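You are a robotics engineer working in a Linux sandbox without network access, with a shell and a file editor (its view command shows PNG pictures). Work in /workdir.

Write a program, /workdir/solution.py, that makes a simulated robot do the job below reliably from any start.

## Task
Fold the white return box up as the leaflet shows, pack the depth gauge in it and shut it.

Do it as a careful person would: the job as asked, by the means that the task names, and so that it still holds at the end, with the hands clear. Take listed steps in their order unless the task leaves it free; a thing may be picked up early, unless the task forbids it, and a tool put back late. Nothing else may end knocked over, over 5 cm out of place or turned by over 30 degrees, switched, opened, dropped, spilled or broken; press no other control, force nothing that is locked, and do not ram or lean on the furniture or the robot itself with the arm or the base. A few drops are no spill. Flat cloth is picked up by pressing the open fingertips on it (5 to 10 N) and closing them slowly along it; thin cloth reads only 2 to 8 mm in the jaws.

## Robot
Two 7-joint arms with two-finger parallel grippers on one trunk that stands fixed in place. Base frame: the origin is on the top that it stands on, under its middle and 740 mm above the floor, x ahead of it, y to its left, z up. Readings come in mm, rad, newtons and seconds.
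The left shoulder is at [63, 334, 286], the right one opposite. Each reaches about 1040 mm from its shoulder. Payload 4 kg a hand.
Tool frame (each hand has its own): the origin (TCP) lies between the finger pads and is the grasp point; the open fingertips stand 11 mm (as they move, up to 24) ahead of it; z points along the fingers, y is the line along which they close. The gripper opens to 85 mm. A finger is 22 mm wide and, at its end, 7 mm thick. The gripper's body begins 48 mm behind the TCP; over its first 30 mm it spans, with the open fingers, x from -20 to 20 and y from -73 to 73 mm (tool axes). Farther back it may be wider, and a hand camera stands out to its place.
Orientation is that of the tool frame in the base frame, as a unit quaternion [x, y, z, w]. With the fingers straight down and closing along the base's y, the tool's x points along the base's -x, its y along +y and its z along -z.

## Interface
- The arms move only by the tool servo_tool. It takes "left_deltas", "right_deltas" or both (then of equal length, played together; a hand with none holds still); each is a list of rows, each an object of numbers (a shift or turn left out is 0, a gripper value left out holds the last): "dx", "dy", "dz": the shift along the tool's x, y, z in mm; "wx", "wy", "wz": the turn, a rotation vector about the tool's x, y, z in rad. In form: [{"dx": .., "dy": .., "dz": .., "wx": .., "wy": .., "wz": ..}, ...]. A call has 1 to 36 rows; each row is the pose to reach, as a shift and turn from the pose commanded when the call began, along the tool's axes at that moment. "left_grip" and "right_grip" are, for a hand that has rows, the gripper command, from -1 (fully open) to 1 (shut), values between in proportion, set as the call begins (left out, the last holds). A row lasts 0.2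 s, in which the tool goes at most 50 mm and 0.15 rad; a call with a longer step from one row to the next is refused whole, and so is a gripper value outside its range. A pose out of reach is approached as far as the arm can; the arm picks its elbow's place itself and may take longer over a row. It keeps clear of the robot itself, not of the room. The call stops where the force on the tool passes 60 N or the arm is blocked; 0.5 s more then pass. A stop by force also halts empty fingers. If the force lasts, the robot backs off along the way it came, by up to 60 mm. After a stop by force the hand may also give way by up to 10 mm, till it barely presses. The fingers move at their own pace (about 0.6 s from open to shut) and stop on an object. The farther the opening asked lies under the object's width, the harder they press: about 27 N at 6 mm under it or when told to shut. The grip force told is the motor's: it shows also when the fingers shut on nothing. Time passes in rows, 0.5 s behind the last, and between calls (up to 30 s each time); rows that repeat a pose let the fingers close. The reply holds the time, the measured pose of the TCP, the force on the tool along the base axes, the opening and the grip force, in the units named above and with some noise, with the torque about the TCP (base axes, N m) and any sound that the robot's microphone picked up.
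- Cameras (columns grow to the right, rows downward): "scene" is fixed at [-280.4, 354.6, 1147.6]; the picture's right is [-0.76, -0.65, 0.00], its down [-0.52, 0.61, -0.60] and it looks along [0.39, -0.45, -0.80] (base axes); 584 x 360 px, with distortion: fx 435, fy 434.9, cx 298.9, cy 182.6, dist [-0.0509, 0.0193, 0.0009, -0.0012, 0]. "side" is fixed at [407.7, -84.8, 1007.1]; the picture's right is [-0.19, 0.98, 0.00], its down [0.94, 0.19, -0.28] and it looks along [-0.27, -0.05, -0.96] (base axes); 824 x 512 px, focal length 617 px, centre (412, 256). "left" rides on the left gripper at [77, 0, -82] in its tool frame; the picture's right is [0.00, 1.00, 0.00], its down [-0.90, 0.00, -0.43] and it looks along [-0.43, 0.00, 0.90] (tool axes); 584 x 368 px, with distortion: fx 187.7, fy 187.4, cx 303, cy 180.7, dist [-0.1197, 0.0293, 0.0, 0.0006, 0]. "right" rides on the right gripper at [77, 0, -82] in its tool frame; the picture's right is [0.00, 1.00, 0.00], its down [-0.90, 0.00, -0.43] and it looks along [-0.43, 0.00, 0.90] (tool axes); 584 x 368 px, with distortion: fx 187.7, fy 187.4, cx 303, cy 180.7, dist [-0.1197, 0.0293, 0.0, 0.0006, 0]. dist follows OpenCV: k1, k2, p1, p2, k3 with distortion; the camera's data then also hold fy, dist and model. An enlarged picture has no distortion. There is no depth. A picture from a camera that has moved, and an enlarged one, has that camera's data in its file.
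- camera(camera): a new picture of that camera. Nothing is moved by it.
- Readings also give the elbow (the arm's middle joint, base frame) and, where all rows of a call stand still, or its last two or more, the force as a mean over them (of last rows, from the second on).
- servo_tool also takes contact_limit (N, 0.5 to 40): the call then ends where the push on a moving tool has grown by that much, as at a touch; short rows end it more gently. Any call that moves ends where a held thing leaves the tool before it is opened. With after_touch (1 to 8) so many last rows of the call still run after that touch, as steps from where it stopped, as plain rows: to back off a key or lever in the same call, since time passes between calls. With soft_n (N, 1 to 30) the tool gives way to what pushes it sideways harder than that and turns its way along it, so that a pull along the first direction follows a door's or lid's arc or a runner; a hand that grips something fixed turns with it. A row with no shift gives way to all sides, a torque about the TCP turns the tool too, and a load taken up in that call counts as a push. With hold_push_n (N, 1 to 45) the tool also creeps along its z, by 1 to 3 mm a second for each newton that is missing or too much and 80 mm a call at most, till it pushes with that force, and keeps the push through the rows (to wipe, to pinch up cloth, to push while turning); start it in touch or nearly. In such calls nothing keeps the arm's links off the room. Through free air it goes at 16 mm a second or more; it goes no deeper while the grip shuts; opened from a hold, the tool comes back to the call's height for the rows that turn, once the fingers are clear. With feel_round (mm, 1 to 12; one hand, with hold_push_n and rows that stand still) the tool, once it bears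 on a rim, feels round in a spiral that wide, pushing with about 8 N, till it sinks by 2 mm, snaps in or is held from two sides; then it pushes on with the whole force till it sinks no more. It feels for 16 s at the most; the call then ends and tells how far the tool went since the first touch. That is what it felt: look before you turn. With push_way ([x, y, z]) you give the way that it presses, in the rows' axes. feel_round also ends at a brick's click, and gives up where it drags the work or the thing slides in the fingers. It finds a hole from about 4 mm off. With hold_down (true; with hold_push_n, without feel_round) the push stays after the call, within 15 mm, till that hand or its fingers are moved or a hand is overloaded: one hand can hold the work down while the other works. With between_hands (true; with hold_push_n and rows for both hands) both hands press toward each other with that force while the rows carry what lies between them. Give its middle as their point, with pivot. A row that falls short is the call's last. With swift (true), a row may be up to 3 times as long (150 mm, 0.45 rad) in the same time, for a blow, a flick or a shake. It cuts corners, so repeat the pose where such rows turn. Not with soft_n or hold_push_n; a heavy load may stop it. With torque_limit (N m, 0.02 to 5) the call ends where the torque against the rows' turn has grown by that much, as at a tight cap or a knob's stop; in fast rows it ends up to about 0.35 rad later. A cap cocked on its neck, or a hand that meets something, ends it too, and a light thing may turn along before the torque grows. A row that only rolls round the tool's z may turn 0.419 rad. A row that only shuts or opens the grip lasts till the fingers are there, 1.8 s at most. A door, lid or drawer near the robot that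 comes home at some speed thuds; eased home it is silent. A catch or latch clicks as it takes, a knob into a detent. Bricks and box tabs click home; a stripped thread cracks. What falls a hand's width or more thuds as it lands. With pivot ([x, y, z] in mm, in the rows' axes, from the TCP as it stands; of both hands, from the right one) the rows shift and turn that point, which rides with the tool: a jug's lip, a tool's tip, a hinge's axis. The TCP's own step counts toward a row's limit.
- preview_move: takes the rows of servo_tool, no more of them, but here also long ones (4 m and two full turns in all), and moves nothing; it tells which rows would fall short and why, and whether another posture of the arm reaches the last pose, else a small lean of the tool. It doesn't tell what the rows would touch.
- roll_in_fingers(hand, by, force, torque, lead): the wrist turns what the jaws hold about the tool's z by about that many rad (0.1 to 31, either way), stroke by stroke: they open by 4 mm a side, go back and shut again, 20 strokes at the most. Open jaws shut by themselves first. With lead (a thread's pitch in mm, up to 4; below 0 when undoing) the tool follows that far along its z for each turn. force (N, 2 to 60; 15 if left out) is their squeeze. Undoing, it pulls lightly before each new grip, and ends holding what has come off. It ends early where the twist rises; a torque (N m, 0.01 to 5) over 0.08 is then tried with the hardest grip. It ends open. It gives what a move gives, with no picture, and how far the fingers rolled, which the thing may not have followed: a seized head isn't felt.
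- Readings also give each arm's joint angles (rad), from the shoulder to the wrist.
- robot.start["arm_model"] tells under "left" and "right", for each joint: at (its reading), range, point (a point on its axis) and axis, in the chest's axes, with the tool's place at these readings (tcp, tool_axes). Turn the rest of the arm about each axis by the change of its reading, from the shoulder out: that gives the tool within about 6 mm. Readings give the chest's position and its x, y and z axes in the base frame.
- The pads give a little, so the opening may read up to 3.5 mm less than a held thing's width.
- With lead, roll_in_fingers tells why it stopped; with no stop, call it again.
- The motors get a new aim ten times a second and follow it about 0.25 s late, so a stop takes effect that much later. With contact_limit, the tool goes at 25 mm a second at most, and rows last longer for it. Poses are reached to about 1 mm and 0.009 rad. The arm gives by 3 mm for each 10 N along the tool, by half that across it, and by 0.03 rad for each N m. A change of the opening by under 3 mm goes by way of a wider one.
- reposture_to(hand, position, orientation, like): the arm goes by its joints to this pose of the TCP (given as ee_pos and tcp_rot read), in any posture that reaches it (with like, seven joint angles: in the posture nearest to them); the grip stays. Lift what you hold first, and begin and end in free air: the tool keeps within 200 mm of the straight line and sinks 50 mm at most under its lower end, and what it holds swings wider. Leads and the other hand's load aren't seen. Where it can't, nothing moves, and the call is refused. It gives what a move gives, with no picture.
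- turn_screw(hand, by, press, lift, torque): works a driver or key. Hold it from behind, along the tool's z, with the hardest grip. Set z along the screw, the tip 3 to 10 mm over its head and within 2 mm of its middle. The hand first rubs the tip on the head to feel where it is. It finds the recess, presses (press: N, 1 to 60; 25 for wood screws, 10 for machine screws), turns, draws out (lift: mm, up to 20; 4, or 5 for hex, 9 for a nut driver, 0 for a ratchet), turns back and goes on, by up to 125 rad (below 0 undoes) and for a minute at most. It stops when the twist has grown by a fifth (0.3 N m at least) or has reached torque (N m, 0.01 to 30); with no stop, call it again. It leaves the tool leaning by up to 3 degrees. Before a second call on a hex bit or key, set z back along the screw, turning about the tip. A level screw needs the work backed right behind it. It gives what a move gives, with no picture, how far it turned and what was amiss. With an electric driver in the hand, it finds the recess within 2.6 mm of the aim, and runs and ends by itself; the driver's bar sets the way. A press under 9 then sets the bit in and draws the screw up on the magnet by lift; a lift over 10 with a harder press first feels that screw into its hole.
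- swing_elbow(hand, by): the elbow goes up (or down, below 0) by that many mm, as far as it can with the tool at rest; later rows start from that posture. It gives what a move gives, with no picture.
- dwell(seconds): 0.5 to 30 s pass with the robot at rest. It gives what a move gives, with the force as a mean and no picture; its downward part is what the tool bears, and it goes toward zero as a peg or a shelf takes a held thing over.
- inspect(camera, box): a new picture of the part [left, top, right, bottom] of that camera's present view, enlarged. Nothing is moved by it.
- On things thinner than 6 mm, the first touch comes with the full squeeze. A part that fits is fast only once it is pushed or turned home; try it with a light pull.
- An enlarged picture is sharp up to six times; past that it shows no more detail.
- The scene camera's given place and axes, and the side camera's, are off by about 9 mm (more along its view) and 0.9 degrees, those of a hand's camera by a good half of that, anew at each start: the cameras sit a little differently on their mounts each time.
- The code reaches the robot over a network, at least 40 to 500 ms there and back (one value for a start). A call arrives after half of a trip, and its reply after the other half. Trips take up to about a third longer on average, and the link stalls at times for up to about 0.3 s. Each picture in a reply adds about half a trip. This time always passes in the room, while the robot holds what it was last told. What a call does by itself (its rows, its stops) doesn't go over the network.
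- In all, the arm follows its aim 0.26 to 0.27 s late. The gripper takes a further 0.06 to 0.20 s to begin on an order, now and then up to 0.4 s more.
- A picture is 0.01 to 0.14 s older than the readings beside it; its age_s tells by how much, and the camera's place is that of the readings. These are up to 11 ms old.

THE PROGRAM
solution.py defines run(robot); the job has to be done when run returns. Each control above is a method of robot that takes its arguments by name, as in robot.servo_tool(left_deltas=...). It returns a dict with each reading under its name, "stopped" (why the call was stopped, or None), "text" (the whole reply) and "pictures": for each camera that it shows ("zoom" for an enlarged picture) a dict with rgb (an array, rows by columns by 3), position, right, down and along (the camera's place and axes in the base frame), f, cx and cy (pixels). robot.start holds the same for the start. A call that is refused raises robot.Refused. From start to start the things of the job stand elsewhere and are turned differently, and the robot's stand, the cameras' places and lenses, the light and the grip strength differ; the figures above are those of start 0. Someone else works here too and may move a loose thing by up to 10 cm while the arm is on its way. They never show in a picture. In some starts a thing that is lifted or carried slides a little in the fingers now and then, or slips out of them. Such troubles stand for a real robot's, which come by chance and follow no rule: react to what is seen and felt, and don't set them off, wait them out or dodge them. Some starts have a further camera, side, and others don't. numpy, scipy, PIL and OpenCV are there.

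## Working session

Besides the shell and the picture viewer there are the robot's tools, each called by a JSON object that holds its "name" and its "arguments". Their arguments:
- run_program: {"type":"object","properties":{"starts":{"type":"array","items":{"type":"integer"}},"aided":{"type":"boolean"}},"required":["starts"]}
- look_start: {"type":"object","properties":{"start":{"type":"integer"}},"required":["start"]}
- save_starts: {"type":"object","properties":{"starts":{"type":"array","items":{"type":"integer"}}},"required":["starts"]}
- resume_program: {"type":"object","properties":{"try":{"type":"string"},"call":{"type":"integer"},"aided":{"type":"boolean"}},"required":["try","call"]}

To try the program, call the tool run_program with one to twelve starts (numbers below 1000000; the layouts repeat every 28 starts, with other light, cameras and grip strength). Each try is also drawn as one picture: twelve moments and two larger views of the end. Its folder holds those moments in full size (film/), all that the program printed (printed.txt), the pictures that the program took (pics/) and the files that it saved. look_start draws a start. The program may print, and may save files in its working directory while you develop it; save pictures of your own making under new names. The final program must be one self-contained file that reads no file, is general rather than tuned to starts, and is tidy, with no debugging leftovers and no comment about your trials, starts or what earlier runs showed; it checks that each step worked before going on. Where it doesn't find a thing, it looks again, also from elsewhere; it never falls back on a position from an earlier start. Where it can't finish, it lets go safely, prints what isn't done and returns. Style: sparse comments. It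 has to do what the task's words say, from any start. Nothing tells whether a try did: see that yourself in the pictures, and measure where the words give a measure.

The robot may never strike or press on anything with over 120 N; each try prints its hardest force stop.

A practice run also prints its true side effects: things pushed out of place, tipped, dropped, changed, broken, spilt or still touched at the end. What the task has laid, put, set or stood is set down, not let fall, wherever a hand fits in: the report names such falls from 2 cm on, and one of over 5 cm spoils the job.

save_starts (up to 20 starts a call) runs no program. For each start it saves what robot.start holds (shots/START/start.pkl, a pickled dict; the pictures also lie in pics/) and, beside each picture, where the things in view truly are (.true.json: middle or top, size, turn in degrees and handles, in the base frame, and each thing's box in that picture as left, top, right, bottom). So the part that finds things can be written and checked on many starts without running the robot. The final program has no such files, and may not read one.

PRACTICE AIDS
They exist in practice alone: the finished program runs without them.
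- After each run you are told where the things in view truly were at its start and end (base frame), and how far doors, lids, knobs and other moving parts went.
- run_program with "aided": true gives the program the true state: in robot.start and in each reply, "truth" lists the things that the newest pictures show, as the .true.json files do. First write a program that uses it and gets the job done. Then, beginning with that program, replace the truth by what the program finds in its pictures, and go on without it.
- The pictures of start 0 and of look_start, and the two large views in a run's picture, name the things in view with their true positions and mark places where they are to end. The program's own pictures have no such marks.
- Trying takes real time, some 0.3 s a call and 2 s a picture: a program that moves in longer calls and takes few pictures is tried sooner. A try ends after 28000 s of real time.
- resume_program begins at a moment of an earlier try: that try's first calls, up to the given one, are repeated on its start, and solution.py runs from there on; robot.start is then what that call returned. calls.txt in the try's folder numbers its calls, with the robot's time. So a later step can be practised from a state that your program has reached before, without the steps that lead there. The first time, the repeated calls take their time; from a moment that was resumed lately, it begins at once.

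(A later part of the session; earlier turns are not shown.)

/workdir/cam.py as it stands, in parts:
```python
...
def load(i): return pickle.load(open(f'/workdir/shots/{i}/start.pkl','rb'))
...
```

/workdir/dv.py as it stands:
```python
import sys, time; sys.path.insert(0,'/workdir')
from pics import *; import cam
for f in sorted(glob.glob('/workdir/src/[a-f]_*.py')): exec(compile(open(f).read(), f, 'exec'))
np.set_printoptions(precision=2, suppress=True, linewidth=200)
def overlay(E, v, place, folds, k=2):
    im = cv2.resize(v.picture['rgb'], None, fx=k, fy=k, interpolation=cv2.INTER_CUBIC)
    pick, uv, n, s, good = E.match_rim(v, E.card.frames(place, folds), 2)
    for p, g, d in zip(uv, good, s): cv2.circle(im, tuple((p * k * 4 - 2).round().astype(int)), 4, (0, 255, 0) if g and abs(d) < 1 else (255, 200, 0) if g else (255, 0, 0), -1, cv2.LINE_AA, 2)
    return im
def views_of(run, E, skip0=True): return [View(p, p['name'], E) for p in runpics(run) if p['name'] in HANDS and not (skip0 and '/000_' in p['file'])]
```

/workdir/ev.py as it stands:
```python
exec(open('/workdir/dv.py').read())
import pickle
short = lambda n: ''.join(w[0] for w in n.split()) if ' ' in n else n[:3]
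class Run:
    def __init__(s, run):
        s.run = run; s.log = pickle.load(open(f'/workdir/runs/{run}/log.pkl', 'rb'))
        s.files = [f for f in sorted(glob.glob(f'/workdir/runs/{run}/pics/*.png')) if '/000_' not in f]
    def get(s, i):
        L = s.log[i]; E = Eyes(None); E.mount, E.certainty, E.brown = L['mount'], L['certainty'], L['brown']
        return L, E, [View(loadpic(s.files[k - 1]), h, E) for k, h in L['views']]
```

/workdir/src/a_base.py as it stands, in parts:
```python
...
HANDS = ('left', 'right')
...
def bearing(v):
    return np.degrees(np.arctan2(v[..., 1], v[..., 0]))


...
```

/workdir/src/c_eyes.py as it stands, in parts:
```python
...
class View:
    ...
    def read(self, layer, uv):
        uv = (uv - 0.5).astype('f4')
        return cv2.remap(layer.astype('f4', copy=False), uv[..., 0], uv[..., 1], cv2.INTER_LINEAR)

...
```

{"name": "run_program", "arguments": {"starts": [2,20,24,0,27,16], "aided": true}}

```text
start 2: the program ran to its end; ended at 1183 s after 480 calls; force stops 0; side effects: none; picture: runs/060_start2/film.png
truly, at the start (base frame, mm): white return box middle [101.0, -92.0, 2.0], turned 57.0 degrees; depth gauge middle [252.0, 84.0, 10.0], turned -45.0 degrees; white return box inside top [100.0, -91.0, 3.0], turned 57.0 degrees; white return box right front ear middle [225.0, -53.0, 2.0], turned to -0.0 degrees (shut 90.0, open 0.0)
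truly, at the end (base frame, mm): white return box middle [488.0, 99.0, 2.0], turned 19.0 degrees; depth gauge middle [486.0, 95.0, 13.0], turned 19.0 degrees; white return box inside top [487.0, 100.0, 3.0], turned 19.0 degrees; white return box lid flap middle [452.0, 202.0, 148.0], turned to 69.6 degrees (shut 90.0, open 0.0); white return box left lid wing middle [378.0, 159.0, 91.0], turned to 59.6 degrees (shut 90.0, open 0.0); white return box lid middle [454.0, 197.0, 85.0], turned to 23.3 degrees (shut 90.0, open 0.0); white return box left back ear middle [412.0, 136.0, 21.0], turned to 86.0 degrees (shut 90.0, open 0.0); white return box left side middle [411.0, 72.0, 21.0], turned to 89.7 degrees (shut 90.0, open 0.0); white return box right lid wing middle [536.0, 214.0, 91.0], turned to 61.9 degrees (shut 90.0, open 0.0); white return box back wall middle [463.0, 169.0, 16.0], turned to 49.1 degrees (shut 90.0, open 0.0); white return box left front ear middle [453.0, 25.0, 21.0], turned to 89.5 degrees (shut 90.0, open 0.0); white return box wall top middle [507.0, 43.0, 41.0], turned to 83.3 degrees (shut 90.0, open 0.0); white return box inner wall middle [506.0, 47.0, 22.0], turned to 95.6 degrees (shut 90.0, open 0.0); white return box right back ear middle [525.0, 175.0, 21.0], turned to 85.0 degrees (shut 90.0, open 0.0); white return box front wall middle [508.0, 40.0, 21.0], turned to 89.2 degrees (shut 90.0, open 0.0); white return box right side middle [565.0, 126.0, 21.0], turned to 88.4 degrees (shut 90.0, open 0.0)
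truly, parts that move: white return box right front ear turns from 90 (shut) to 0 (open) degrees: -0 at the start, -35.5 to 149.7 on the way, 89.5 at the end; white return box inner wall turns from 90 (shut) to 0 (open) degrees: 0 at the start, 0 to 108.8 on the way, 95.6 at the end; white return box wall top turns from 90 (shut) to 0 (open) degrees: -0 at the start, -0 to 136.1 on the way, 83.3 at the end; white return box front wall turns from 90 (shut) to 0 (open) degrees: -0 at the start, -0 to 90.7 on the way, 89.2 at the end; white return box left front ear turns from 90 (shut) to 0 (open) degrees: -0 at the start, -47 to 149.5 on the way, 89.5 at the end; white return box right side turns from 90 (shut) to 0 (open) degrees: 0 at the start, 0 to 148.9 on the way, 88.4 at the end; white return box right back ear turns from 90 (shut) to 0 (open) degrees: 0 at the start, -35.5 to 152.1 on the way, 85 at the end; white return box right lid wing turns from 90 (shut) to 0 (open) degrees: 0 at the start, 0 to 115.5 on the way, 61.9 at the end
0,1,0 -0,0,0 slide rise
  L23 FAILED [ -9.  -27.4  99. ] 
  > 369,148,71
  L25   rfe 101/82 
   stop row 3 (left hand): the held thing left the tool -1,-1,1 0,-1,0 slide rise
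  L26 FAILED [ -2.1 -26.7  95. ] rfe 101/82 
  > 362,147,75
  L28   rfe 102/82 
  L29 FAILED [ 14.7 -24.6  86. ] rfe 102/82 
  L30   rfe 102/82 
  > 345,145,84
3 LEFT EARS t536 345,145,84 r3 r16
  L31   rfe 106/82 
  L32n   rfe 106/82 
  L33   lfe 84/82 rfe 107/82 lbe 80/83 
4 TOP t587 346,145,84 l1 r30
  L34   rfe 107/82 
  L35n  [ 1.6 -0.4  0.3] rfe 107/82 
  L36   top 73/73 rfe 107/82 
5 FRONT WALL t650 344,146,84 l1 r30
  L37   rfe 107/82 
  L38n  [ 1.8 -0.9  0.1] rfe 107/82 
  L39   fro 44/42 rfe 107/82 
6 INNER WALL t698 342,146,84 l1 r30
  L40   rfe 107/82 
  L41n  [1.6 0.5 0.5] rfe 107/82 
   heard click, click
  L42  [1.7 0.  0.3] inn 97/97 top 82/82 fro 89/89 rfe 107/90 
  L43  [ 1.6 -0.3  0.3] rfe 107/90 
  L44   rfe 107/90 
  > 460,139,30
7 LEFT WING t789 460,139,30 r4 r29
  L45   rfe 107/90 
  L46n   rfe 107/90 
  L47   rfe 107/90 lw 59/60 
8 RIGHT WING t838 461,140,30 l0 r30
  L48   rfe 107/90 
  L49n   rfe 107/90 
  L50   rfe 107/90 rw 65/62 
9 FLAP t885 460,141,30 l0 r30
  L51   rfe 107/90 
  L52n   rfe 107/90 
  L53   rfe 107/90 fla 75/70 
10 LID OFF THE TABLE t945 464,140,31 l2 r29
  L54   rfe 107/90 
  L55n   rfe 107/90 
  L56   rfe 107/90 bac 23/24 
11 BACK WALL t984 464,140,31 l0 r30
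  L57   rfe 107/90 
  L58n   rfe 107/90 
  L59   rfe 107/90 bac 46/46 lid 14/14 
12 DEPTH GAUGE t1027 463,140,31 l0 r30
  L60n   rfe 107/90 
  gauge 300,494,10 -> 467,137,31
  L61   rfe 107/90 
13 WINGS t1079 464,141,31 l1 r30
  L62   rfe 107/90 
  L63n  [0.8 1.6 0.6] rfe 107/90 
   stop row 4 (left hand): the held thing left the tool 2,2,1 -1,0,0 do act
  L64  [-12.5  40.9   0.4] rfe 107/90 rw 67/62 bac 111/49 lid 67/23 lw 65/60 
13 WINGS t1138 476,140,19 l1 r30
  L65 FAILED [-12.5  40.9   0.4] rfe 107/90 bac 111/49 lid 67/23 
  L66  [175.8  23.1 116.1] rfe 107/90 bac 111/49 lid 67/23 
wings: the box has been moved
  L67  [162.7  36.  116.1] rfe 107/90 bac 110/49 lid 67/23 
  L68 FAILED [162.7  36.  116.1] rfe 107/90 bac 110/49 lid 67/23 
  L69 FAILED [162.7  36.  116.1] rfe 107/90 bac 110/49 lid 67/23 
  L70 FAILED [162.7  36.  116.1] rfe 107/90 bac 110/49 lid 67/23 
  L71 FAILED [162.7  36.  116.1] rfe 107/90 bac 110/49 lid 67/23 
  L72 FAILED [162.7  36.  116.1] rfe 107/90 bac 110/49 lid 67/23 
Stopped: the box was lost from sight. Not done: wings, flap and lid.
real 2582 cpu 195

start 20: the program ran to its end; ended at 1684 s after 666 calls; force stops 0; side effects: none; picture: runs/060_start20/film.png
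truly, at the start (base frame, mm): white return box middle [494.0, 324.0, 2.0], turned 138.0 degrees; depth gauge middle [735.0, 380.0, 10.0], turned 127.0 degrees; white return box inside top [492.0, 323.0, 3.0], turned 138.0 degrees; leaflet middle [299.0, 518.0, 133.0], turned 27.0 degrees; white return box right front ear middle [474.0, 453.0, 2.0], turned to -0.0 degrees (shut 90.0, open 0.0); white return box lid flap middle [340.0, 154.0, 2.0], turned to 0.0 degrees (shut 90.0, open 0.0); white return box left lid wing middle [455.0, 144.0, 2.0], turned to 0.0 degrees (shut 90.0, open 0.0); white return box right side middle [418.0, 392.0, 2.0], turned to 0.0 degrees (shut 90.0, open 0.0); white return box lid middle [388.0, 207.0, 2.0], turned to -0.0 degrees (shut 90.0, open 0.0); white return box wall top middle [563.0, 401.0, 2.0], turned to -0.0 degrees (shut 90.0, open 0.0); white return box right back ear middle [365.0, 332.0, 2.0], turned to 0.0 degrees (shut 90.0, open 0.0); white return box front wall middle [548.0, 384.0, 2.0], turned to -0.0 degrees (shut 90.0, open 0.0); white return box inner wall middle [578.0, 418.0, 2.0], turned to 0.0 degrees (shut 90.0, open 0.0); white return box left back ear middle [515.0, 197.0, 2.0], turned to 0.0 degrees (shut 90.0, open 0.0); white return box back wall middle [439.0, 264.0, 2.0], turned to -0.0 degrees (shut 90.0, open 0.0); white return box right lid wing middle [319.0, 266.0, 2.0], turned to 0.0 degrees (shut 90.0, open 0.0)
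truly, at the end (base frame, mm): white return box middle [390.0, 199.0, 2.0], turned -159.0 degrees; depth gauge middle [387.0, 224.0, 13.0], turned -159.0 degrees; white return box inside top [390.0, 198.0, 3.0], turned -159.0 degrees; white return box lid middle [393.0, 191.0, 55.0], turned to 78.6 degrees (shut 90.0, open 0.0); white return box lid flap middle [372.0, 246.0, 55.0], turned to 88.4 degrees (shut 90.0, open 0.0); white return box wall top middle [369.0, 254.0, 40.0], turned to 95.2 degrees (shut 90.0, open 0.0); white return box right lid wing middle [318.0, 169.0, 42.0], turned to 87.0 degrees (shut 90.0, open 0.0); white return box left lid wing middle [464.0, 224.0, 42.0], turned to 87.0 degrees (shut 90.0, open 0.0); white return box front wall middle [368.0, 257.0, 21.0], turned to 89.2 degrees (shut 90.0, open 0.0); white return box inner wall middle [370.0, 250.0, 21.0], turned to 83.8 degrees (shut 90.0, open 0.0); white return box back wall middle [412.0, 141.0, 21.0], turned to 86.6 degrees (shut 90.0, open 0.0); white return box right front ear middle [315.0, 233.0, 21.0], turned to 89.5 degrees (shut 90.0, open 0.0); white return box left front ear middle [422.0, 274.0, 21.0], turned to 89.5 degrees (shut 90.0, open 0.0); white return box right back ear middle [355.0, 124.0, 21.0], turned to 89.2 degrees (shut 90.0, open 0.0); white return box left back ear middle [466.0, 166.0, 21.0], turned to 89.2 degrees (shut 90.0, open 0.0); white return box right side middle [314.0, 170.0, 21.0], turned to 89.8 degrees (shut 90.0, open 0.0)
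truly, parts that move: white return box right front ear turns from 90 (shut) to 0 (open) degrees: -0 at the start, -46.5 to 149.7 on the way, 89.5 at the end; white return box lid flap turns from 90 (shut) to 0 (open) degrees: 0 at the start, -0.1 to 129.3 on the way, 88.4 at the end; white return box left lid wing turns from 90 (shut) to 0 (open) degrees: 0 at the start, 0 to 118.8 on the way, 87 at the end; white return box right side turns from 90 (shut) to 0 (open) degrees: 0 at the start, 0 to 151.7 on the way, 89.8 at the end; white return box lid turns from 90 (shut) to 0 (open) degrees: -0 at the start, -0.3 to 80.7 on the way, 78.6 at the end; white return box wall top turns from 90 (shut) to 0 (open) degrees: -0 at the start, -0 to 133.3 on the way, 95.2 at the end; white return box right back ear turns from 90 (shut) to 0 (open) degrees: 0 at the start, -46.4 to 151 on the way, 89.2 at the end; white return box front wall turns from 90 (shut) to 0 (open) degrees: -0 at the start, -0 to 90.7 on the way, 89.2 at the end
id 0/16 
  L51n   lid 0/16 
  L52   rbe 70/84 bac 27/17 
11 BACK WALL t991 361,179,180 r3 r29
  L53   rbe 70/84 
  L54n   rbe 70/84 
  L55   lid 13/16 rbe 70/84 bac 46/43 
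12 DEPTH GAUGE t1032 360,178,180 l1 r30
  L56n   rbe 70/84 
  gauge 200,-150,90 -> 361,184,-180
  L57   rbe 70/84 
13 WINGS t1086 361,180,181 l0 r30
  L58   rbe 70/84 
  L59n   rbe 70/84 
  L60   lw 80/85 lid 53/52 rbe 70/89 bac 89/89 rw 69/85 
13 WINGS t1141 366,189,-174 l0 r30
  L61   rbe 70/89 rw 68/85 
  L62n FAILED [-8.1 -1.2  0.5] lw 80/63 lid 53/34 rbe 70/85 bac 89/49 
  L63  [0.2 1.5 0.1] lw 84/63 lid 48/33 rbe 70/85 bac 33/46 rw 35/60 
13 WINGS t1201 377,192,-173 l0 r30
  L64  [0.1 1.8 0.1] lw 83/63 rbe 70/85 rw 36/60 
  L65n   lw 83/63 rbe 70/85 rw 40/60 
wings: a wing stands on the wall
  L66   lw 67/63 lid 31/32 rbe 70/84 bac 46/71 rw 59/60 
13 WINGS t1250 400,192,-136 r3 r29
  L67  [-1.5 -0.1  0.6] rbe 70/84 
  L69   lw 83/86 lid 58/59 bac 85/84 rw 84/86 
14 FLAP AND LID t1324 389,194,-142 r5 r12
  L71n   lid 5/66 
  L72n   fla 95/91 lid 5/76 
  L73   fla 60/92 lid 76/76 bac 89/89 
14 FLAP AND LID t1378 389,197,-142 r5 r12
  L74   fla 60/92 
  L75n   fla 60/92 lid 77/76 
  L76n   fla 90/90 lid 5/78 
  L77   fla 111/86 lid 80/80 bac 86/85 
14 FLAP AND LID t1430 392,194,-142 r5 r12
  L78   fla 111/86 
  L79   fla 111/87 lid 80/80 bac 86/85 
14 FLAP AND LID t1457 391,197,-141 r5 r12
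  L80   fla 112/87 
  L81   fla 112/87 lid 80/80 bac 86/85 
14 FLAP AND LID t1484 391,202,-142 r5 r12
  L82   fla 112/87 
  L83   fla 112/87 lid 80/80 bac 86/86 
  L84  [-1.9  1.6  0.4] fla 112/87 
   stop row 3 (left hand): the held thing left the tool 3,0,9 0,-0,0 slide rise
   stop row 3 (left hand): the held thing left the tool -0,-1,-0 -0,1,0 slide rise
  L85  [-0.6  2.3  0.4] fla 111/90 
  > 381,198,-155
  L86  [-0.9  2.2  0.4] fla 111/90 
   stop row 3 (left hand): the held thing left the tool 2,0,10 -1,-0,0 slide rise
  L87  [-0.7  2.5  0.5] fla 110/86 
  > 391,198,-159
  L88  [0.1 2.7 0.4] fla 110/86 
   stop row 3 (left hand): the held thing left the tool 2,-1,4 0,1,0 slide rise
  L89  [-0.3  2.9  0.3] fla 110/88 
  > 393,203,-160
  L90  [-0.2  2.9  0.3] fla 109/88 
   stop row 3 (left hand): the held thing left the tool 2,-1,7 1,0,1 slide rise
  L91  [-0.3  2.8 -0.4] fla 109/86 
  > 389,198,-159
14 FLAP AND LID t1657 389,198,-159 r3 r12
  L92  [-0.3  1.5 -0.1] fla 110/86 
  L93   fla 110/88 lid 79/79 bac 87/87 
Stopped: flap and lid did not work. Not done: flap and lid.
real 3953 cpu 283

start 24: the program ran to its end; ended at 1062 s after 484 calls; force stops 0; side effects: none; picture: runs/060_start24/film.png
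truly, at the start (base frame, mm): white return box middle [196.0, -158.0, 2.0], turned 33.0 degrees; depth gauge middle [259.0, 37.0, 10.0], turned -77.0 degrees; white return box inside top [195.0, -156.0, 3.0], turned 33.0 degrees; white return box right front ear middle [325.0, -172.0, 2.0], turned to -0.0 degrees (shut 90.0, open 0.0); white return box right side middle [281.0, -103.0, 2.0], turned to 0.0 degrees (shut 90.0, open 0.0); white return box right back ear middle [236.0, -35.0, 2.0], turned to 0.0 degrees (shut 90.0, open 0.0)
truly, at the end (base frame, mm): white return box middle [433.0, 92.0, 2.0], turned 16.0 degrees; depth gauge middle [432.0, 87.0, 13.0], turned 16.0 degrees; white return box inside top [432.0, 94.0, 3.0], turned 16.0 degrees; white return box lid middle [431.0, 97.0, 38.0], turned to 92.0 degrees (shut 90.0, open 0.0); white return box wall top middle [449.0, 36.0, 41.0], turned to 83.1 degrees (shut 90.0, open 0.0); white return box back wall middle [416.0, 151.0, 21.0], turned to 90.6 degrees (shut 90.0, open 0.0); white return box inner wall middle [448.0, 40.0, 22.0], turned to 95.7 degrees (shut 90.0, open 0.0); white return box lid flap middle [447.0, 43.0, 20.0], turned to 88.4 degrees (shut 90.0, open 0.0); white return box front wall middle [449.0, 33.0, 21.0], turned to 89.3 degrees (shut 90.0, open 0.0); white return box right lid wing middle [507.0, 116.0, 24.0], turned to 87.0 degrees (shut 90.0, open 0.0); white return box left lid wing middle [357.0, 74.0, 24.0], turned to 87.0 degrees (shut 90.0, open 0.0); white return box right back ear middle [474.0, 165.0, 21.0], turned to 90.0 degrees (shut 90.0, open 0.0); white return box left back ear middle [359.0, 132.0, 21.0], turned to 90.0 degrees (shut 90.0, open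 0.0); white return box right side middle [511.0, 115.0, 21.0], turned to 89.2 degrees (shut 90.0, open 0.0); white return box left side middle [354.0, 70.0, 21.0], turned to 89.2 degrees (shut 90.0, open 0.0); white return box right front ear middle [504.0, 52.0, 21.0], turned to 89.5 degrees (shut 90.0, open 0.0)
truly, parts that move: white return box right front ear turns from 90 (shut) to 0 (open) degrees: -0 at the start, -30.5 to 152.6 on the way, 89.5 at the end; white return box right side turns from 90 (shut) to 0 (open) degrees: 0 at the start, 0 to 147.5 on the way, 89.2 at the end; white return box right back ear turns from 90 (shut) to 0 (open) degrees: 0 at the start, -30.5 to 152.5 on the way, 90 at the end; white return box inner wall turns from 90 (shut) to 0 (open) degrees: -0 at the start, -0 to 110.7 on the way, 95.7 at the end; white return box wall top turns from 90 (shut) to 0 (open) degrees: -0 at the start, -0 to 133.1 on the way, 83.1 at the end; white return box front wall turns from 90 (shut) to 0 (open) degrees: -0 at the start, -0.1 to 90.8 on the way, 89.3 at the end; white return box left front ear turns from 90 (shut) to 0 (open) degrees: -0 at the start, -51.4 to 150.2 on the way, 89.5 at the end; white return box left side turns from 90 (shut) to 0 (open) degrees: 0 at the start, 0 to 153.1 on the way, 89.2 at the end
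  gauge 252,36,288 -> 300,450,360
  > 318,-41,38
  > 421,65,37
  > 437,100,31
0 LEFT SIDE t189 435,100,31 r3 r17
  L10   ls 81/81 
1 RIGHT SIDE t232 438,102,31 l2 r29
  L13   rs 79/79 
2 RIGHT EARS t276 435,101,31 l2 r29
  L16   rfe 83/83 rbe 84/83 
  > 416,89,27
  > 413,88,26
3 LEFT EARS t380 413,88,26 r3 r13
  L23   lfe 84/82 lbe 80/81 
4 TOP t424 412,86,26 r3 r25
  L26   top 79/71 
5 FRONT WALL t489 412,89,26 r3 r29
  L29   fro 44/44 
6 INNER WALL t534 412,90,26 r8 r28
  L32   inn 0/6 top 76/72 fro 48/48 
6 INNER WALL t576 412,90,26 r8 r28
   stop row 5 (right hand): the held thing left the tool 1,1,4 -0,1,2 do act
   stop row 4 (right hand): the held thing left the tool 0,1,3 -1,1,1 do act
   stop row 5 (right hand): the held thing left the tool -0,0,4 -1,1,0 do act
  L35   inn 27/39 top 79/66 fro 52/52 
6 INNER WALL t624 413,88,26 r8 r28
   stop row 5 (right hand): the held thing left the tool 0,1,3 0,-1,0 do act
   heard click, click
  L38   inn 97/97 top 82/82 fro 90/89 
7 LEFT WING t669 411,89,26 r4 r29
  L41   lw 61/63 
8 RIGHT WING t719 411,90,26 l0 r30
  L44   rw 58/61 
  > 421,100,20
9 FLAP t796 421,100,20 l0 r30
  L49   fla 72/67 
10 LID OFF THE TABLE t835 421,99,21 l2 r29
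  L52   bac 25/25 
11 BACK WALL t870 423,100,21 l0 r30
  L55   bac 45/46 lid 14/14 
12 DEPTH GAUGE t907 422,100,21 l0 r30
  gauge 306,450,0 -> 427,96,21
13 WINGS t952 423,100,21 l1 r30
  L60   bac 92/89 rw 85/84 lid 50/52 lw 105/85 
14 FLAP AND LID t1002 432,95,16 l0 r30
  L61   lw 106/85 
  L62n   lid 0/64 lw 106/86 
  L63n   lid 8/76 fla 85/97 lw 106/86 
  L64   bac 92/91 lid 90/92 fla 88/88 lw 106/87 
The box is folded, packed and shut.
real 2217 cpu 178

start 0: the program ran to its end; ended at 129 s after 45 calls; force stops 0; side effects: none; picture: runs/060_start0/film.png
truly, at the start (base frame, mm): white return box middle [188.0, -146.0, 2.0], turned 67.0 degrees; depth gauge middle [163.0, 56.0, 10.0], turned -146.0 degrees; white return box inside top [186.0, -145.0, 3.0], turned 67.0 degrees; white return box right front ear middle [303.0, -86.0, 2.0], turned to -0.0 degrees (shut 90.0, open 0.0); white return box right side middle [228.0, -53.0, 2.0], turned to 0.0 degrees (shut 90.0, open 0.0); white return box inner wall middle [304.0, -196.0, 2.0], turned to 0.0 degrees (shut 90.0, open 0.0); white return box wall top middle [284.0, -187.0, 2.0], turned to -0.0 degrees (shut 90.0, open 0.0); white return box front wall middle [263.0, -178.0, 2.0], turned to -0.0 degrees (shut 90.0, open 0.0); white return box right back ear middle [154.0, -22.0, 2.0], turned to 0.0 degrees (shut 90.0, open 0.0); white return box left front ear middle [224.0, -271.0, 2.0], turned to -0.0 degrees (shut 90.0, open 0.0); white return box back wall middle [113.0, -114.0, 2.0], turned to -0.0 degrees (shut 90.0, open 0.0); white return box left side middle [148.0, -239.0, 2.0], turned to 0.0 degrees (shut 90.0, open 0.0); white return box right lid wing middle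 [77.0, 1.0, 2.0], turned to 0.0 degrees (shut 90.0, open 0.0); white return box lid middle [43.0, -84.0, 2.0], turned to -0.0 degrees (shut 90.0, open 0.0); white return box left back ear middle [74.0, -207.0, 2.0], turned to 0.0 degrees (shut 90.0, open 0.0)
truly, at the end (base frame, mm): white return box middle [188.0, -146.0, 2.0], turned 67.0 degrees; depth gauge middle [-102.0, 155.0, 10.0], turned 91.0 degrees; white return box inside top [186.0, -145.0, 3.0], turned 67.0 degrees; white return box right side middle [228.0, -53.0, 2.0], turned to 0.0 degrees (shut 90.0, open 0.0); white return box right front ear middle [303.0, -86.0, 2.0], turned to -0.0 degrees (shut 90.0, open 0.0); white return box right back ear middle [154.0, -22.0, 2.0], turned to 0.0 degrees (shut 90.0, open 0.0); white return box front wall middle [263.0, -178.0, 2.0], turned to -0.0 degrees (shut 90.0, open 0.0); white return box wall top middle [284.0, -187.0, 2.0], turned to -0.0 degrees (shut 90.0, open 0.0); white return box inner wall middle [304.0, -196.0, 2.0], turned to 0.0 degrees (shut 90.0, open 0.0); white return box lid flap middle [-22.0, -56.0, 2.0], turned to 0.0 degrees (shut 90.0, open 0.0); white return box back wall middle [113.0, -114.0, 2.0], turned to -0.0 degrees (shut 90.0, open 0.0); white return box right lid wing middle [77.0, 1.0, 2.0], turned to 0.0 degrees (shut 90.0, open 0.0); white return box lid middle [43.0, -84.0, 2.0], turned to -0.0 degrees (shut 90.0, open 0.0); white return box left side middle [148.0, -239.0, 2.0], turned to 0.0 degrees (shut 90.0, open 0.0); white return box left front ear middle [224.0, -271.0, 2.0], turned to -0.0 degrees (shut 90.0, open 0.0); white return box left back ear middle [74.0, -207.0, 2.0], turned to 0.0 degrees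 (shut 90.0, open 0.0)
truly, parts that move: white return box right front ear turns from 90 (shut) to 0 (open) degrees: -0 at the start, -0 to -0 on the way, -0 at the end; white return box right side turns from 90 (shut) to 0 (open) degrees: 0 at the start, 0 to 0 on the way, 0 at the end; white return box inner wall turns from 90 (shut) to 0 (open) degrees: 0 at the start, 0 to 0 on the way, 0 at the end; white return box wall top turns from 90 (shut) to 0 (open) degrees: -0 at the start, -0 to -0 on the way, -0 at the end; white return box front wall turns from 90 (shut) to 0 (open) degrees: -0 at the start, -0 to -0 on the way, -0 at the end; white return box right back ear turns from 90 (shut) to 0 (open) degrees: 0 at the start, 0 to 0 on the way, 0 at the end; white return box left front ear turns from 90 (shut) to 0 (open) degrees: -0 at the start, -0 to -0 on the way, -0 at the end; white return box back wall turns from 90 (shut) to 0 (open) degrees: -0 at the start, -0 to -0 on the way, -0 at the end
  gauge 168,64,216 -> -100,150,90
   REACH ['left hand out of reach, approached as far as the arm can: row 22 (row 22: the arm would meet the other arm; short by 13.0 mm and 0.052 rad)']
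left side: a pose was out of reach
   REACH ['left hand out of reach, approached as far as the arm can: row 2 (row 2: the arm would meet the other arm; short by 9.0 mm and 0.035 rad)']
left side: a pose was out of reach
   REACH ['left hand out of reach, approached as far as the arm can: row 2 (row 2: the arm would meet the other arm; short by 9.0 mm and 0.035 rad)']
left side: a pose was out of reach
   REACH ['left hand out of reach, approached as far as the arm can: row 2 (row 2: the arm would meet the other arm; short by 10.0 mm and 0.035 rad)']
left side: a pose was out of reach
   REACH ['left hand out of reach, approached as far as the arm can: row 2 (row 2: the arm would meet the other arm; short by 10.0 mm and 0.035 rad)']
left side: a pose was out of reach
   REACH ['left hand out of reach, approached as far as the arm can: row 2 (row 2: the arm would meet the other arm; short by 9.0 mm and 0.035 rad)']
left side: a pose was out of reach
Stopped: left side did not work. Not done: left side, right side, right ears, left ears, crease of the top, front wall, inner wall, crease of the left wing, crease of the right wing, crease of the flap, lid off the table, back wall, depth gauge, wings, flap and lid.
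real 267 cpu 50

start 27: the program ran to its end; ended at 966 s after 521 calls; force stops 0; side effects: none; picture: runs/060_start27/film.png
truly, at the start (base frame, mm): white return box middle [241.0, -110.0, 2.0], turned 81.0 degrees; depth gauge middle [244.0, 254.0, 10.0], turned 22.0 degrees; white return box inside top [240.0, -110.0, 3.0], turned 81.0 degrees; white return box inner wall middle [366.0, -131.0, 2.0], turned to -0.0 degrees (shut 90.0, open 0.0); white return box wall top middle [344.0, -127.0, 2.0], turned to -0.0 degrees (shut 90.0, open 0.0); white return box left front ear middle [306.0, -223.0, 2.0], turned to -0.0 degrees (shut 90.0, open 0.0); white return box front wall middle [321.0, -123.0, 2.0], turned to -0.0 degrees (shut 90.0, open 0.0); white return box right front ear middle [339.0, -24.0, 2.0], turned to -0.0 degrees (shut 90.0, open 0.0); white return box left side middle [225.0, -210.0, 2.0], turned to 0.0 degrees (shut 90.0, open 0.0); white return box right side middle [257.0, -10.0, 2.0], turned to 0.0 degrees (shut 90.0, open 0.0)
truly, at the end (base frame, mm): white return box middle [260.0, -137.0, 2.0], turned 104.0 degrees; depth gauge middle [244.0, 254.0, 10.0], turned 22.0 degrees; white return box inside top [258.0, -137.0, 3.0], turned 104.0 degrees; white return box left side middle [280.0, -219.0, 21.0], turned to 82.7 degrees (shut 90.0, open 0.0); white return box left front ear middle [359.0, -213.0, 19.0], turned to -34.8 degrees (shut 90.0, open 0.0); white return box left back ear middle [209.0, -249.0, 19.0], turned to -34.8 degrees (shut 90.0, open 0.0); white return box front wall middle [339.0, -117.0, 2.0], turned to 0.0 degrees (shut 90.0, open 0.0); white return box back wall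 middle [181.0, -157.0, 2.0], turned to 0.0 degrees (shut 90.0, open 0.0); white return box right side middle [240.0, -56.0, 21.0], turned to 82.7 degrees (shut 90.0, open 0.0); white return box wall top middle [361.0, -112.0, 2.0], turned to -0.0 degrees (shut 90.0, open 0.0); white return box inner wall middle [383.0, -107.0, 2.0], turned to -0.0 degrees (shut 90.0, open 0.0); white return box right front ear middle [313.0, -24.0, 19.0], turned to -34.2 degrees (shut 90.0, open 0.0); white return box right back ear middle [162.0, -62.0, 19.0], turned to -34.2 degrees (shut 90.0, open 0.0); white return box left lid wing middle [127.0, -264.0, 2.0], turned to -0.0 degrees (shut 90.0, open 0.0); white return box lid middle [107.0, -175.0, 2.0], turned to -0.1 degrees (shut 90.0, open 0.0); white return box right lid wing middle [83.0, -87.0, 2.0], turned to 0.0 degrees (shut 90.0, open 0.0)
truly, parts that move: white return box inner wall turns from 90 (shut) to 0 (open) degrees: -0 at the start, -0 to -0 on the way, -0 at the end; white return box wall top turns from 90 (shut) to 0 (open) degrees: -0 at the start, -0 to -0 on the way, -0 at the end; white return box left front ear turns from 90 (shut) to 0 (open) degrees: -0 at the start, -73.4 to -0 on the way, -34.8 at the end; white return box front wall turns from 90 (shut) to 0 (open) degrees: -0 at the start, -0 to -0 on the way, 0 at the end; white return box right front ear turns from 90 (shut) to 0 (open) degrees: -0 at the start, -72.2 to -0 on the way, -34.2 at the end; white return box left side turns from 90 (shut) to 0 (open) degrees: 0 at the start, 0 to 159.3 on the way, 82.7 at the end; white return box right side turns from 90 (shut) to 0 (open) degrees: 0 at the start, 0 to 158.9 on the way, 82.7 at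 the end; white return box left back ear turns from 90 (shut) to 0 (open) degrees: 0 at the start, -73.3 to 0.2 on the way, -34.8 at the end
> 257,-138,100
  L59 FAILED [24.  19.4 68.9] 
  > 257,-138,100
  L62 FAILED [23.1 19.3 68.9] 
  > 258,-138,101
  L65 FAILED [22.9 19.3 67.9] 
  > 258,-138,101
  L68 FAILED [21.9 19.4 67.9] 
  > 259,-138,102
  L71 FAILED [21.1 19.4 66.9] 
  > 260,-138,102
   stop row 3 (left hand): the held thing left the tool 2,-2,4 -0,0,1 slide rise
  L74 FAILED [21.8 19.4 66.9] 
  > 259,-138,103
   stop row 3 (left hand): the held thing left the tool 0,0,1 -1,0,1 slide rise
  L77 FAILED [21.1 19.4 66.9] 
  > 260,-138,103
   stop row 3 (left hand): the held thing left the tool 2,-1,3 1,0,0 slide rise
  L80 FAILED [20.8 19.3 66.9] 
  > 260,-138,103
  L83 FAILED [20.1 18.3 65.9] 
  > 260,-137,104
0 LEFT SIDE t747 260,-138,104 r3 r0
  L88   lfe -12/-35 ls 80/83 
1 RIGHT SIDE t794 260,-137,104 l1 r4
  L89   lfe -12/-35 
  L90n   lfe -12/-35 
  L91   lfe -12/-35 rs 84/83 rbe -13/-34 
   REACH ['left hand out of reach, approached as far as the arm can: row 1 (row 1: joint 4 at its end (1 is at the shoulder); short by 13.0 mm and 0.0 rad)']
right ears: a pose was out of reach
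  L92   lfe -12/-35 rbe -13/-34 
   REACH ['left hand out of reach, approached as far as the arm can: row 1 (row 1: joint 4 at its end (1 is at the shoulder); short by 6.0 mm and 0.0 rad)']
right ears: a pose was out of reach
  L93   lfe -12/-35 rbe -13/-34 
   REACH ['left hand out of reach, approached as far as the arm can: row 2 (row 2: joint 4 at its end (1 is at the shoulder); short by 15.0 mm and 0.0 rad)']
right ears: a pose was out of reach
  L94   lfe -12/-35 rbe -14/-34 
   REACH ['left hand out of reach, approached as far as the arm can: row 2 (row 2: joint 4 at its end (1 is at the shoulder); short by 13.0 mm and 0.0 rad)']
right ears: a pose was out of reach
  L95   lfe -12/-35 rbe -14/-34 
   REACH ['left hand out of reach, approached as far as the arm can: row 2 (row 2: joint 4 at its end (1 is at the shoulder); short by 14.0 mm and 0.0 rad)']
right ears: a pose was out of reach
  L96   lfe -12/-35 rbe -16/-34 
   REACH ['left hand out of reach, approached as far as the arm can: row 2 (row 2: joint 4 at its end (1 is at the shoulder); short by 16.0 mm and 0.0 rad)']
right ears: a pose was out of reach
  L97   lfe -13/-35 rbe -18/-34 
Stopped: right ears did not work. Not done: right ears, left ears, crease of the top, front wall, inner wall, crease of the left wing, crease of the right wing, crease of the flap, lid off the table, back wall, depth gauge, wings, flap and lid.
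real 1791 cpu 217

start 16: the program ran to its end; ended at 2011 s after 924 calls; force stops 0; side effects: none; picture: runs/060_start16/film.png
truly, at the start (base frame, mm): white return box middle [368.0, 405.0, 2.0], turned -56.0 degrees; depth gauge middle [50.0, 154.0, 10.0], turned 60.0 degrees; white return box inside top [369.0, 406.0, 3.0], turned -56.0 degrees; leaflet middle [518.0, 186.0, 133.0], turned -132.0 degrees; white return box left lid wing middle [450.0, 570.0, 2.0], turned to 0.0 degrees (shut 90.0, open 0.0); white return box left back ear middle [379.0, 534.0, 2.0], turned to 0.0 degrees (shut 90.0, open 0.0); white return box lid middle [499.0, 492.0, 2.0], turned to -0.0 degrees (shut 90.0, open 0.0); white return box back wall middle [436.0, 450.0, 2.0], turned to -0.0 degrees (shut 90.0, open 0.0); white return box left side middle [312.0, 490.0, 2.0], turned to 0.0 degrees (shut 90.0, open 0.0); white return box lid flap middle [559.0, 532.0, 2.0], turned to 0.0 degrees (shut 90.0, open 0.0); white return box right lid wing middle [552.0, 418.0, 2.0], turned to 0.0 degrees (shut 90.0, open 0.0); white return box right front ear middle [355.0, 276.0, 2.0], turned to -0.0 degrees (shut 90.0, open 0.0); white return box right back ear middle [491.0, 366.0, 2.0], turned to 0.0 degrees (shut 90.0, open 0.0); white return box left front ear middle [243.0, 444.0, 2.0], turned to -0.0 degrees (shut 90.0, open 0.0); white return box front wall middle [300.0, 360.0, 2.0], turned to -0.0 degrees (shut 90.0, open 0.0); white return box right side middle [424.0, 321.0, 2.0], turned to 0.0 degrees (shut 90.0, open 0.0)
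truly, at the end (base frame, mm): white return box middle [298.0, 394.0, 2.0], turned -27.0 degrees; depth gauge middle [50.0, 154.0, 10.0], turned 60.0 degrees; white return box inside top [299.0, 395.0, 3.0], turned -27.0 degrees; white return box left side middle [223.0, 431.0, 21.0], turned to 82.2 degrees (shut 90.0, open 0.0); white return box back wall middle [335.0, 466.0, 2.0], turned to 0.0 degrees (shut 90.0, open 0.0); white return box front wall middle [262.0, 321.0, 2.0], turned to 0.2 degrees (shut 90.0, open 0.0); white return box left back ear middle [247.0, 505.0, 19.0], turned to -31.9 degrees (shut 90.0, open 0.0); white return box left front ear middle [176.0, 367.0, 19.0], turned to -31.9 degrees (shut 90.0, open 0.0); white return box right side middle [389.0, 348.0, 2.0], turned to 0.2 degrees (shut 90.0, open 0.0); white return box wall top middle [252.0, 300.0, 2.0], turned to -0.0 degrees (shut 90.0, open 0.0); white return box inner wall middle [241.0, 280.0, 2.0], turned to -0.0 degrees (shut 90.0, open 0.0); white return box right back ear middle [425.0, 420.0, 2.0], turned to 0.1 degrees (shut 90.0, open 0.0); white return box right front ear middle [351.0, 275.0, 2.0], turned to 0.1 degrees (shut 90.0, open 0.0); white return box lid middle [369.0, 534.0, 2.0], turned to -0.0 degrees (shut 90.0, open 0.0); white return box right lid wing middle [452.0, 495.0, 2.0], turned to 0.1 degrees (shut 90.0, open 0.0); white return box left lid wing middle [288.0, 577.0, 2.0], turned to 0.0 degrees (shut 90.0, open 0.0)
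truly, parts that move: white return box left lid wing turns from 90 (shut) to 0 (open) degrees: 0 at the start, 0 to 0 on the way, 0 at the end; white return box left back ear turns from 90 (shut) to 0 (open) degrees: 0 at the start, -67.6 to 0.1 on the way, -31.9 at the end; white return box lid turns from 90 (shut) to 0 (open) degrees: -0 at the start, -0.1 to -0 on the way, -0 at the end; white return box back wall turns from 90 (shut) to 0 (open) degrees: -0 at the start, -0 to 0.2 on the way, 0 at the end; white return box left side turns from 90 (shut) to 0 (open) degrees: 0 at the start, 0 to 157.8 on the way, 82.2 at the end; white return box lid flap turns from 90 (shut) to 0 (open) degrees: 0 at the start, 0 to 0 on the way, -0 at the end; white return box right lid wing turns from 90 (shut) to 0 (open) degrees: 0 at the start, 0 to 0.1 on the way, 0.1 at the end; white return box right front ear turns from 90 (shut) to 0 (open) degrees: -0 at the start, -0 to 0.2 on the way, 0.1 at the end
> 305,398,-34
  L101 FAILED [16.1  2.  73. ] 
  > 304,398,-33
right side: the box could not be brought to a good place
  L105 FAILED [16.3  2.2 73. ] 
  > 304,398,-33
  L108 FAILED [16.2  2.5 73. ] 
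  > 304,397,-33
  L111 FAILED [17.  2. 73.] 
  > 304,397,-33
  L114 FAILED [17.2  2.4 73. ] 
  > 304,398,-33
  L117 FAILED [16.9  1.9 73. ] 
  > 304,397,-33
   stop row 3 (left hand): the held thing left the tool -1,-0,0 0,-0,-1 slide rise
  L120 FAILED [17.1  2.2 73. ] 
  > 304,397,-32
  L123 FAILED [20.2  6.2 69.9] 
  > 300,394,-30
  L126 FAILED [20.3  5.4 69.9] 
  > 300,394,-30
  L129 FAILED [19.4  6.3 69. ] 
  > 301,394,-29
  L132 FAILED [19.3  6.3 68.9] 
  > 301,394,-29
  L135 FAILED [20.4  6.4 68.9] 
  > 301,394,-29
  L138 FAILED [20.1  5.3 69. ] 
  > 300,394,-29
  L141 FAILED [20.6  5.6 69. ] 
  > 300,394,-29
  L144 FAILED [20.9  5.5 69. ] 
  > 300,394,-29
  L147 FAILED [21.3  6.5 68. ] 
  > 300,394,-28
  L150 FAILED [20.2  6.2 68. ] 
  > 300,394,-28
right side: the box could not be brought to a good place
  L154 FAILED [19.9  6.3 68. ] 
  > 300,394,-28
  L157 FAILED [20.2  6.  68. ] 
  > 300,394,-28
   stop row 3 (left hand): the held thing left the tool -1,-1,0 -0,0,-0 slide rise
  L160 FAILED [20.1  5.2 68. ] 
  > 300,394,-28
  L163 FAILED [20.1  5.3 68. ] 
  > 300,394,-28
  L166 FAILED [20.4  5.4 68. ] 
  > 300,395,-28
  L169 FAILED [21.3  5.3 68. ] 
  > 300,395,-28
  L172 FAILED [21.1  5.4 68. ] 
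  > 300,395,-28
  L175 FAILED [21.2  5.3 68. ] 
  > 300,395,-28
  L178 FAILED [21.3  5.2 68. ] 
  > 299,395,-27
  L181 FAILED [21.1  4.2 67. ] 
  > 299,395,-27
  L184 FAILED [22.3  6.4 67. ] 
  > 298,394,-27
   REACH ['left hand out of reach, approached as far as the arm can: row 3 (row 3: joint 4, 6 at its end (1 is at the shoulder); short by 5.0 mm and 0.017 rad)']
right side: a pose was out of reach
   REACH ['left hand out of reach, approached as far as the arm can: row 4 (row 4: joint 4, 6 at its end (1 is at the shoulder); short by 4.0 mm and 0.0 rad)']
right side: a pose was out of reach
   REACH ['left hand out of reach, approached as far as the arm can: row 1 (row 1: joint 4, 6 at its end (1 is at the shoulder); short by 3.0 mm and 0.0 rad)']
right side: a pose was out of reach
Stopped: right side did not work. Not done: right side, right ears, left ears, crease of the top, front wall, inner wall, crease of the left wing, crease of the right wing, crease of the flap, lid off the table, back wall, depth gauge, wings, flap and lid.
real 4402 cpu 348
```

```bash
cd /workdir; cat mv.py; head -14 runs/060_start27/printed.txt | cut -c1-150; echo; head -24 runs/060_start2/printed.txt | cut -c1-150; echo; head -20 runs/060_start16/printed.txt | cut -c1-150; python3 - <<'E'
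exec(open('/workdir/ev.py').read())
for run, n in (('060_start27', 3), ('060_start24', 3), ('060_start2', 3)):
    M = pickle.load(open(f'runs/{run}/moves.pkl', 'rb')); k = 0
    for i, m in enumerate(M):
        if m['by'][-1] in ('slide', 'press') and 'slide' in m['by']:
            h = min(HANDS, key=lambda h: m[h + '_ee_pos'][2]); R = Rotation.from_quat(m[h + '_tcp_rot']).as_matrix()
            print(run[4:], i, m['by'][-1], h[0], m[h + '_ee_pos'], '%.0f' % bearing(R[:, 0]), m.get(h + '_mean force', m[h + '_contact_force']), m[h + '_moment'], m[h + '_opening']); k += 1
            if k >= 4 * n: break
E
```

```text
import pickle,sys,numpy as np
np.set_printoptions(precision=1,suppress=True,linewidth=200)
M=pickle.load(open(f'runs/{sys.argv[1]}/moves.pkl','rb')); a,b=int(sys.argv[2]),int(sys.argv[3])
for i,m in enumerate(M):
    if a<=i+1<=b and 'time' in m and 'left_ee_pos' in m:
        print(i+1,'%.0f'%m['time'],'/'.join(m['by'][-3:]),*[f"| {np.array(m[h+'_ee_pos'])} o{m[h+'_opening']:.0f} F{np.array(m.get(h+'_mean force',m[h+'_contact_force'])).round()} e{np.array(m[h+'_elbow']).round()}" for h in ('left','right')],(m['stopped'] or '')[:70])
  L1 FAILED [37.1 -0.1 84. ] 
  > 244,-119,86
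  L4 FAILED [34.  11.1 79.9] 
  > 247,-130,90
  L7 FAILED [32.1 13.1 78.9] 
  > 248,-132,91
   stop row 3 (left hand): the held thing left the tool 1,-3,4 0,-0,0 slide rise
  L10 FAILED [31.3 15.3 76.9] 
  > 250,-134,92
  L13 FAILED [31.  16.1 76.9] 
  > 250,-135,93
  L16 FAILED [30.  17.3 75.9] 
  > 250,-135,94
  L19 FAILED [30.  17.2 75.9] 

  gauge 256,80,312 -> 300,500,360
   stop row 3 (left hand): the held thing left the tool -0,-0,0 0,0,-0 slide rise
  > 263,-24,49
   stop row 3 (left hand): the held thing left the tool -0,0,-1 0,0,1 slide rise
  > 401,81,45
  > 453,123,39
  > 453,129,36
0 LEFT SIDE t239 453,129,36 r3 r11
  L12   ls 81/81 
1 RIGHT SIDE t289 454,131,36 l2 r26
  L15   rs 81/80 
2 RIGHT EARS t337 454,130,36 l2 r26
  L18   rfe 79/82 rbe 83/83 
   stop row 3 (left hand): the held thing left the tool 0,-2,1 -0,0,0 slide rise
  L20 FAILED [-31.3 -11.1 106.1] 
  > 412,151,54
   stop row 3 (left hand): the held thing left the tool -0,1,0 -0,0,0 slide rise
  L23 FAILED [ -9.  -27.4  99. ] 
  > 369,148,71
  L25   rfe 101/82 
   stop row 3 (left hand): the held thing left the tool -1,-1,1 0,-1,0 slide rise
  L26 FAILED [ -2.1 -26.7  95. ] rfe 101/82 
  > 362,147,75
  L28   rfe 102/82 

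  > 334,421,-58
0 LEFT SIDE t90 335,421,-58 l2 r23
  L5   ls 81/83 
   stop row 3 (left hand): the held thing left the tool -0,0,0 -0,-0,-0 slide rise
  L7 FAILED [ 4.8  1.3 96.3] 
  > 335,419,-56
  L10 FAILED [10.5  3.9 92. ] 
  > 331,416,-52
  L13 FAILED [10.3  4.  92. ] 
  > 330,416,-52
  L16 FAILED [10.4  4.3 91. ] 
  > 330,416,-51
  L19 FAILED [10.9  4.  91. ] 
  > 330,416,-51
   stop row 3 (left hand): the held thing left the tool -0,0,-0 -1,1,-0 slide rise
  L22 FAILED [10.   4.2 91. ] 
  > 330,416,-51
  L25 FAILED [10.1  4.2 91. ] 
  > 330,416,-51
  L28 FAILED [11.2  5.3 89. ] 
start27 17 press l [242.2, -109.8, 13.2] 171 [-1.67, 4.21, 13.99] [0.08, 0.01, -0.07] 85.5
start27 18 press l [242.2, -109.7, 13.3] 171 [0.73, 2.18, 11.03] [0.06, -0.02, -0.06] 85.5
start27 19 slide l [279.1, -121.8, 13.0] -100 [-1.2, 2.49, 9.41] [0.05, 0.25, -0.25] 86.0
start27 20 slide l [279.1, -121.8, 13.0] -100 [-1.65, 1.95, 9.57] [0.09, 0.2, -0.2] 86.0
start27 31 press l [244.7, -118.5, 13.4] 176 [-2.59, 3.28, 12.42] [0.03, 0.01, -0.01] 85.1
start27 32 press l [244.7, -118.3, 13.5] 176 [-0.47, 0.48, 10.09] [0.02, -0.02, -0.03] 85.1
start27 33 slide l [280.1, -119.6, 13.0] -100 [-0.9, 3.34, 12.11] [0.04, 0.23, -0.28] 86.0
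start27 34 slide l [280.1, -119.6, 13.0] -100 [-1.36, 3.26, 12.13] [0.05, 0.28, -0.22] 86.0
start27 45 press l [247.3, -131.4, 13.2] 180 [-1.93, 2.85, 11.58] [0.05, 0.04, -0.04] 85.5
start27 46 press l [247.3, -131.2, 13.3] -180 [-1.39, 0.54, 9.3] [0.06, 0.0, -0.03] 85.5
start27 47 slide l [280.4, -121.7, 13.5] -100 [-0.99, 1.99, 10.38] [0.08, 0.16, -0.23] 85.5
start27 48 slide l [280.4, -121.7, 13.5] -100 [-1.29, 1.97, 10.32] [0.1, 0.12, -0.22] 85.5
start24 33 press l [196.6, -158.5, 13.5] 33 [-0.64, 1.23, 10.81] [0.1, 0.11, -0.01] 85.7
start24 34 press l [196.6, -158.5, 13.5] 33 [-0.66, 1.07, 10.9] [0.12, 0.09, 0.0] 85.7
start24 35 slide l [338.4, 15.3, 12.5] 20 [-3.58, -2.89, 12.42] [-0.22, -0.08, -0.16] 87.2
start24 36 slide l [338.4, 15.3, 12.5] 20 [-4.0, -2.84, 12.01] [-0.23, -0.07, -0.13] 87.2
start24 45 press l [318.8, -42.1, 13.3] 38 [-1.01, 2.4, 12.45] [0.11, 0.13, 0.0] 85.6
start24 46 press l [318.8, -42.0, 13.3] 38 [0.69, 2.29, 12.68] [0.16, 0.12, 0.03] 85.6
start24 47 slide l [440.3, 117.5, 12.1] 20 [-2.64, -2.72, 9.67] [-0.18, -0.03, -0.07] 87.3
start24 48 slide l [440.4, 117.6, 12.1] 20 [-2.82, -2.8, 9.25] [-0.19, -0.03, -0.1] 87.3
start24 57 press l [422.3, 63.6, 13.4] 37 [-1.91, 1.75, 12.75] [0.03, 0.06, 0.05] 85.7
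start24 58 press l [422.2, 63.8, 13.5] 37 [-0.92, -0.28, 10.42] [-0.01, 0.01, 0.02] 85.7
start24 59 slide l [440.8, 116.3, 12.8] 20 [-1.92, -2.9, 10.43] [-0.28, -0.05, -0.02] 86.2
start24 60 slide l [440.8, 116.4, 12.9] 20 [-1.63, -2.92, 10.25] [-0.26, -0.11, -0.03] 86.2
start2 33 press l [102.8, -92.6, 13.5] 57 [0.19, 3.37, 13.43] [0.17, 0.14, -0.04] 85.7
start2 34 press l [102.5, -92.4, 13.5] 57 [0.05, 1.32, 11.66] [0.08, 0.13, 0.02] 85.7
start2 35 slide l [299.1, -19.4, 11.7] 30 [-2.39, -1.09, 6.73] [0.02, 0.04, -0.05] 87.3
start2 36 slide l [299.1, -19.4, 11.7] 30 [-2.45, -1.11, 6.69] [0.01, 0.05, 0.03] 87.3
start2 46 press l [263.6, -24.4, 13.4] 49 [-0.18, 3.13, 13.7] [0.08, 0.07, 0.01] 85.7
start2 47 press l [263.5, -24.4, 13.4] 49 [0.42, 1.41, 11.37] [0.1, 0.04, 0.02] 85.7
start2 48 slide l [439.0, 118.6, 10.3] 31 [-2.76, -1.77, 7.35] [-0.03, 0.02, -0.05] 87.5
start2 49 slide l [439.1, 118.7, 10.4] 31 [-2.44, -1.52, 7.55] [-0.03, 0.02, -0.03] 87.5
start2 59 press l [401.3, 81.3, 13.3] 45 [-2.52, 2.49, 13.03] [0.02, 0.03, 0.01] 85.6
start2 60 press l [401.3, 81.3, 13.4] 45 [-0.65, 1.09, 10.56] [0.07, 0.07, 0.01] 85.6
start2 61 slide l [460.4, 139.6, 11.1] 20 [-1.35, -0.66, 6.18] [-0.04, 0.0, 0.02] 87.1
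start2 62 slide l [460.4, 139.6, 11.1] 20 [-1.51, -0.88, 5.72] [-0.06, 0.02, 0.0] 87.1
```

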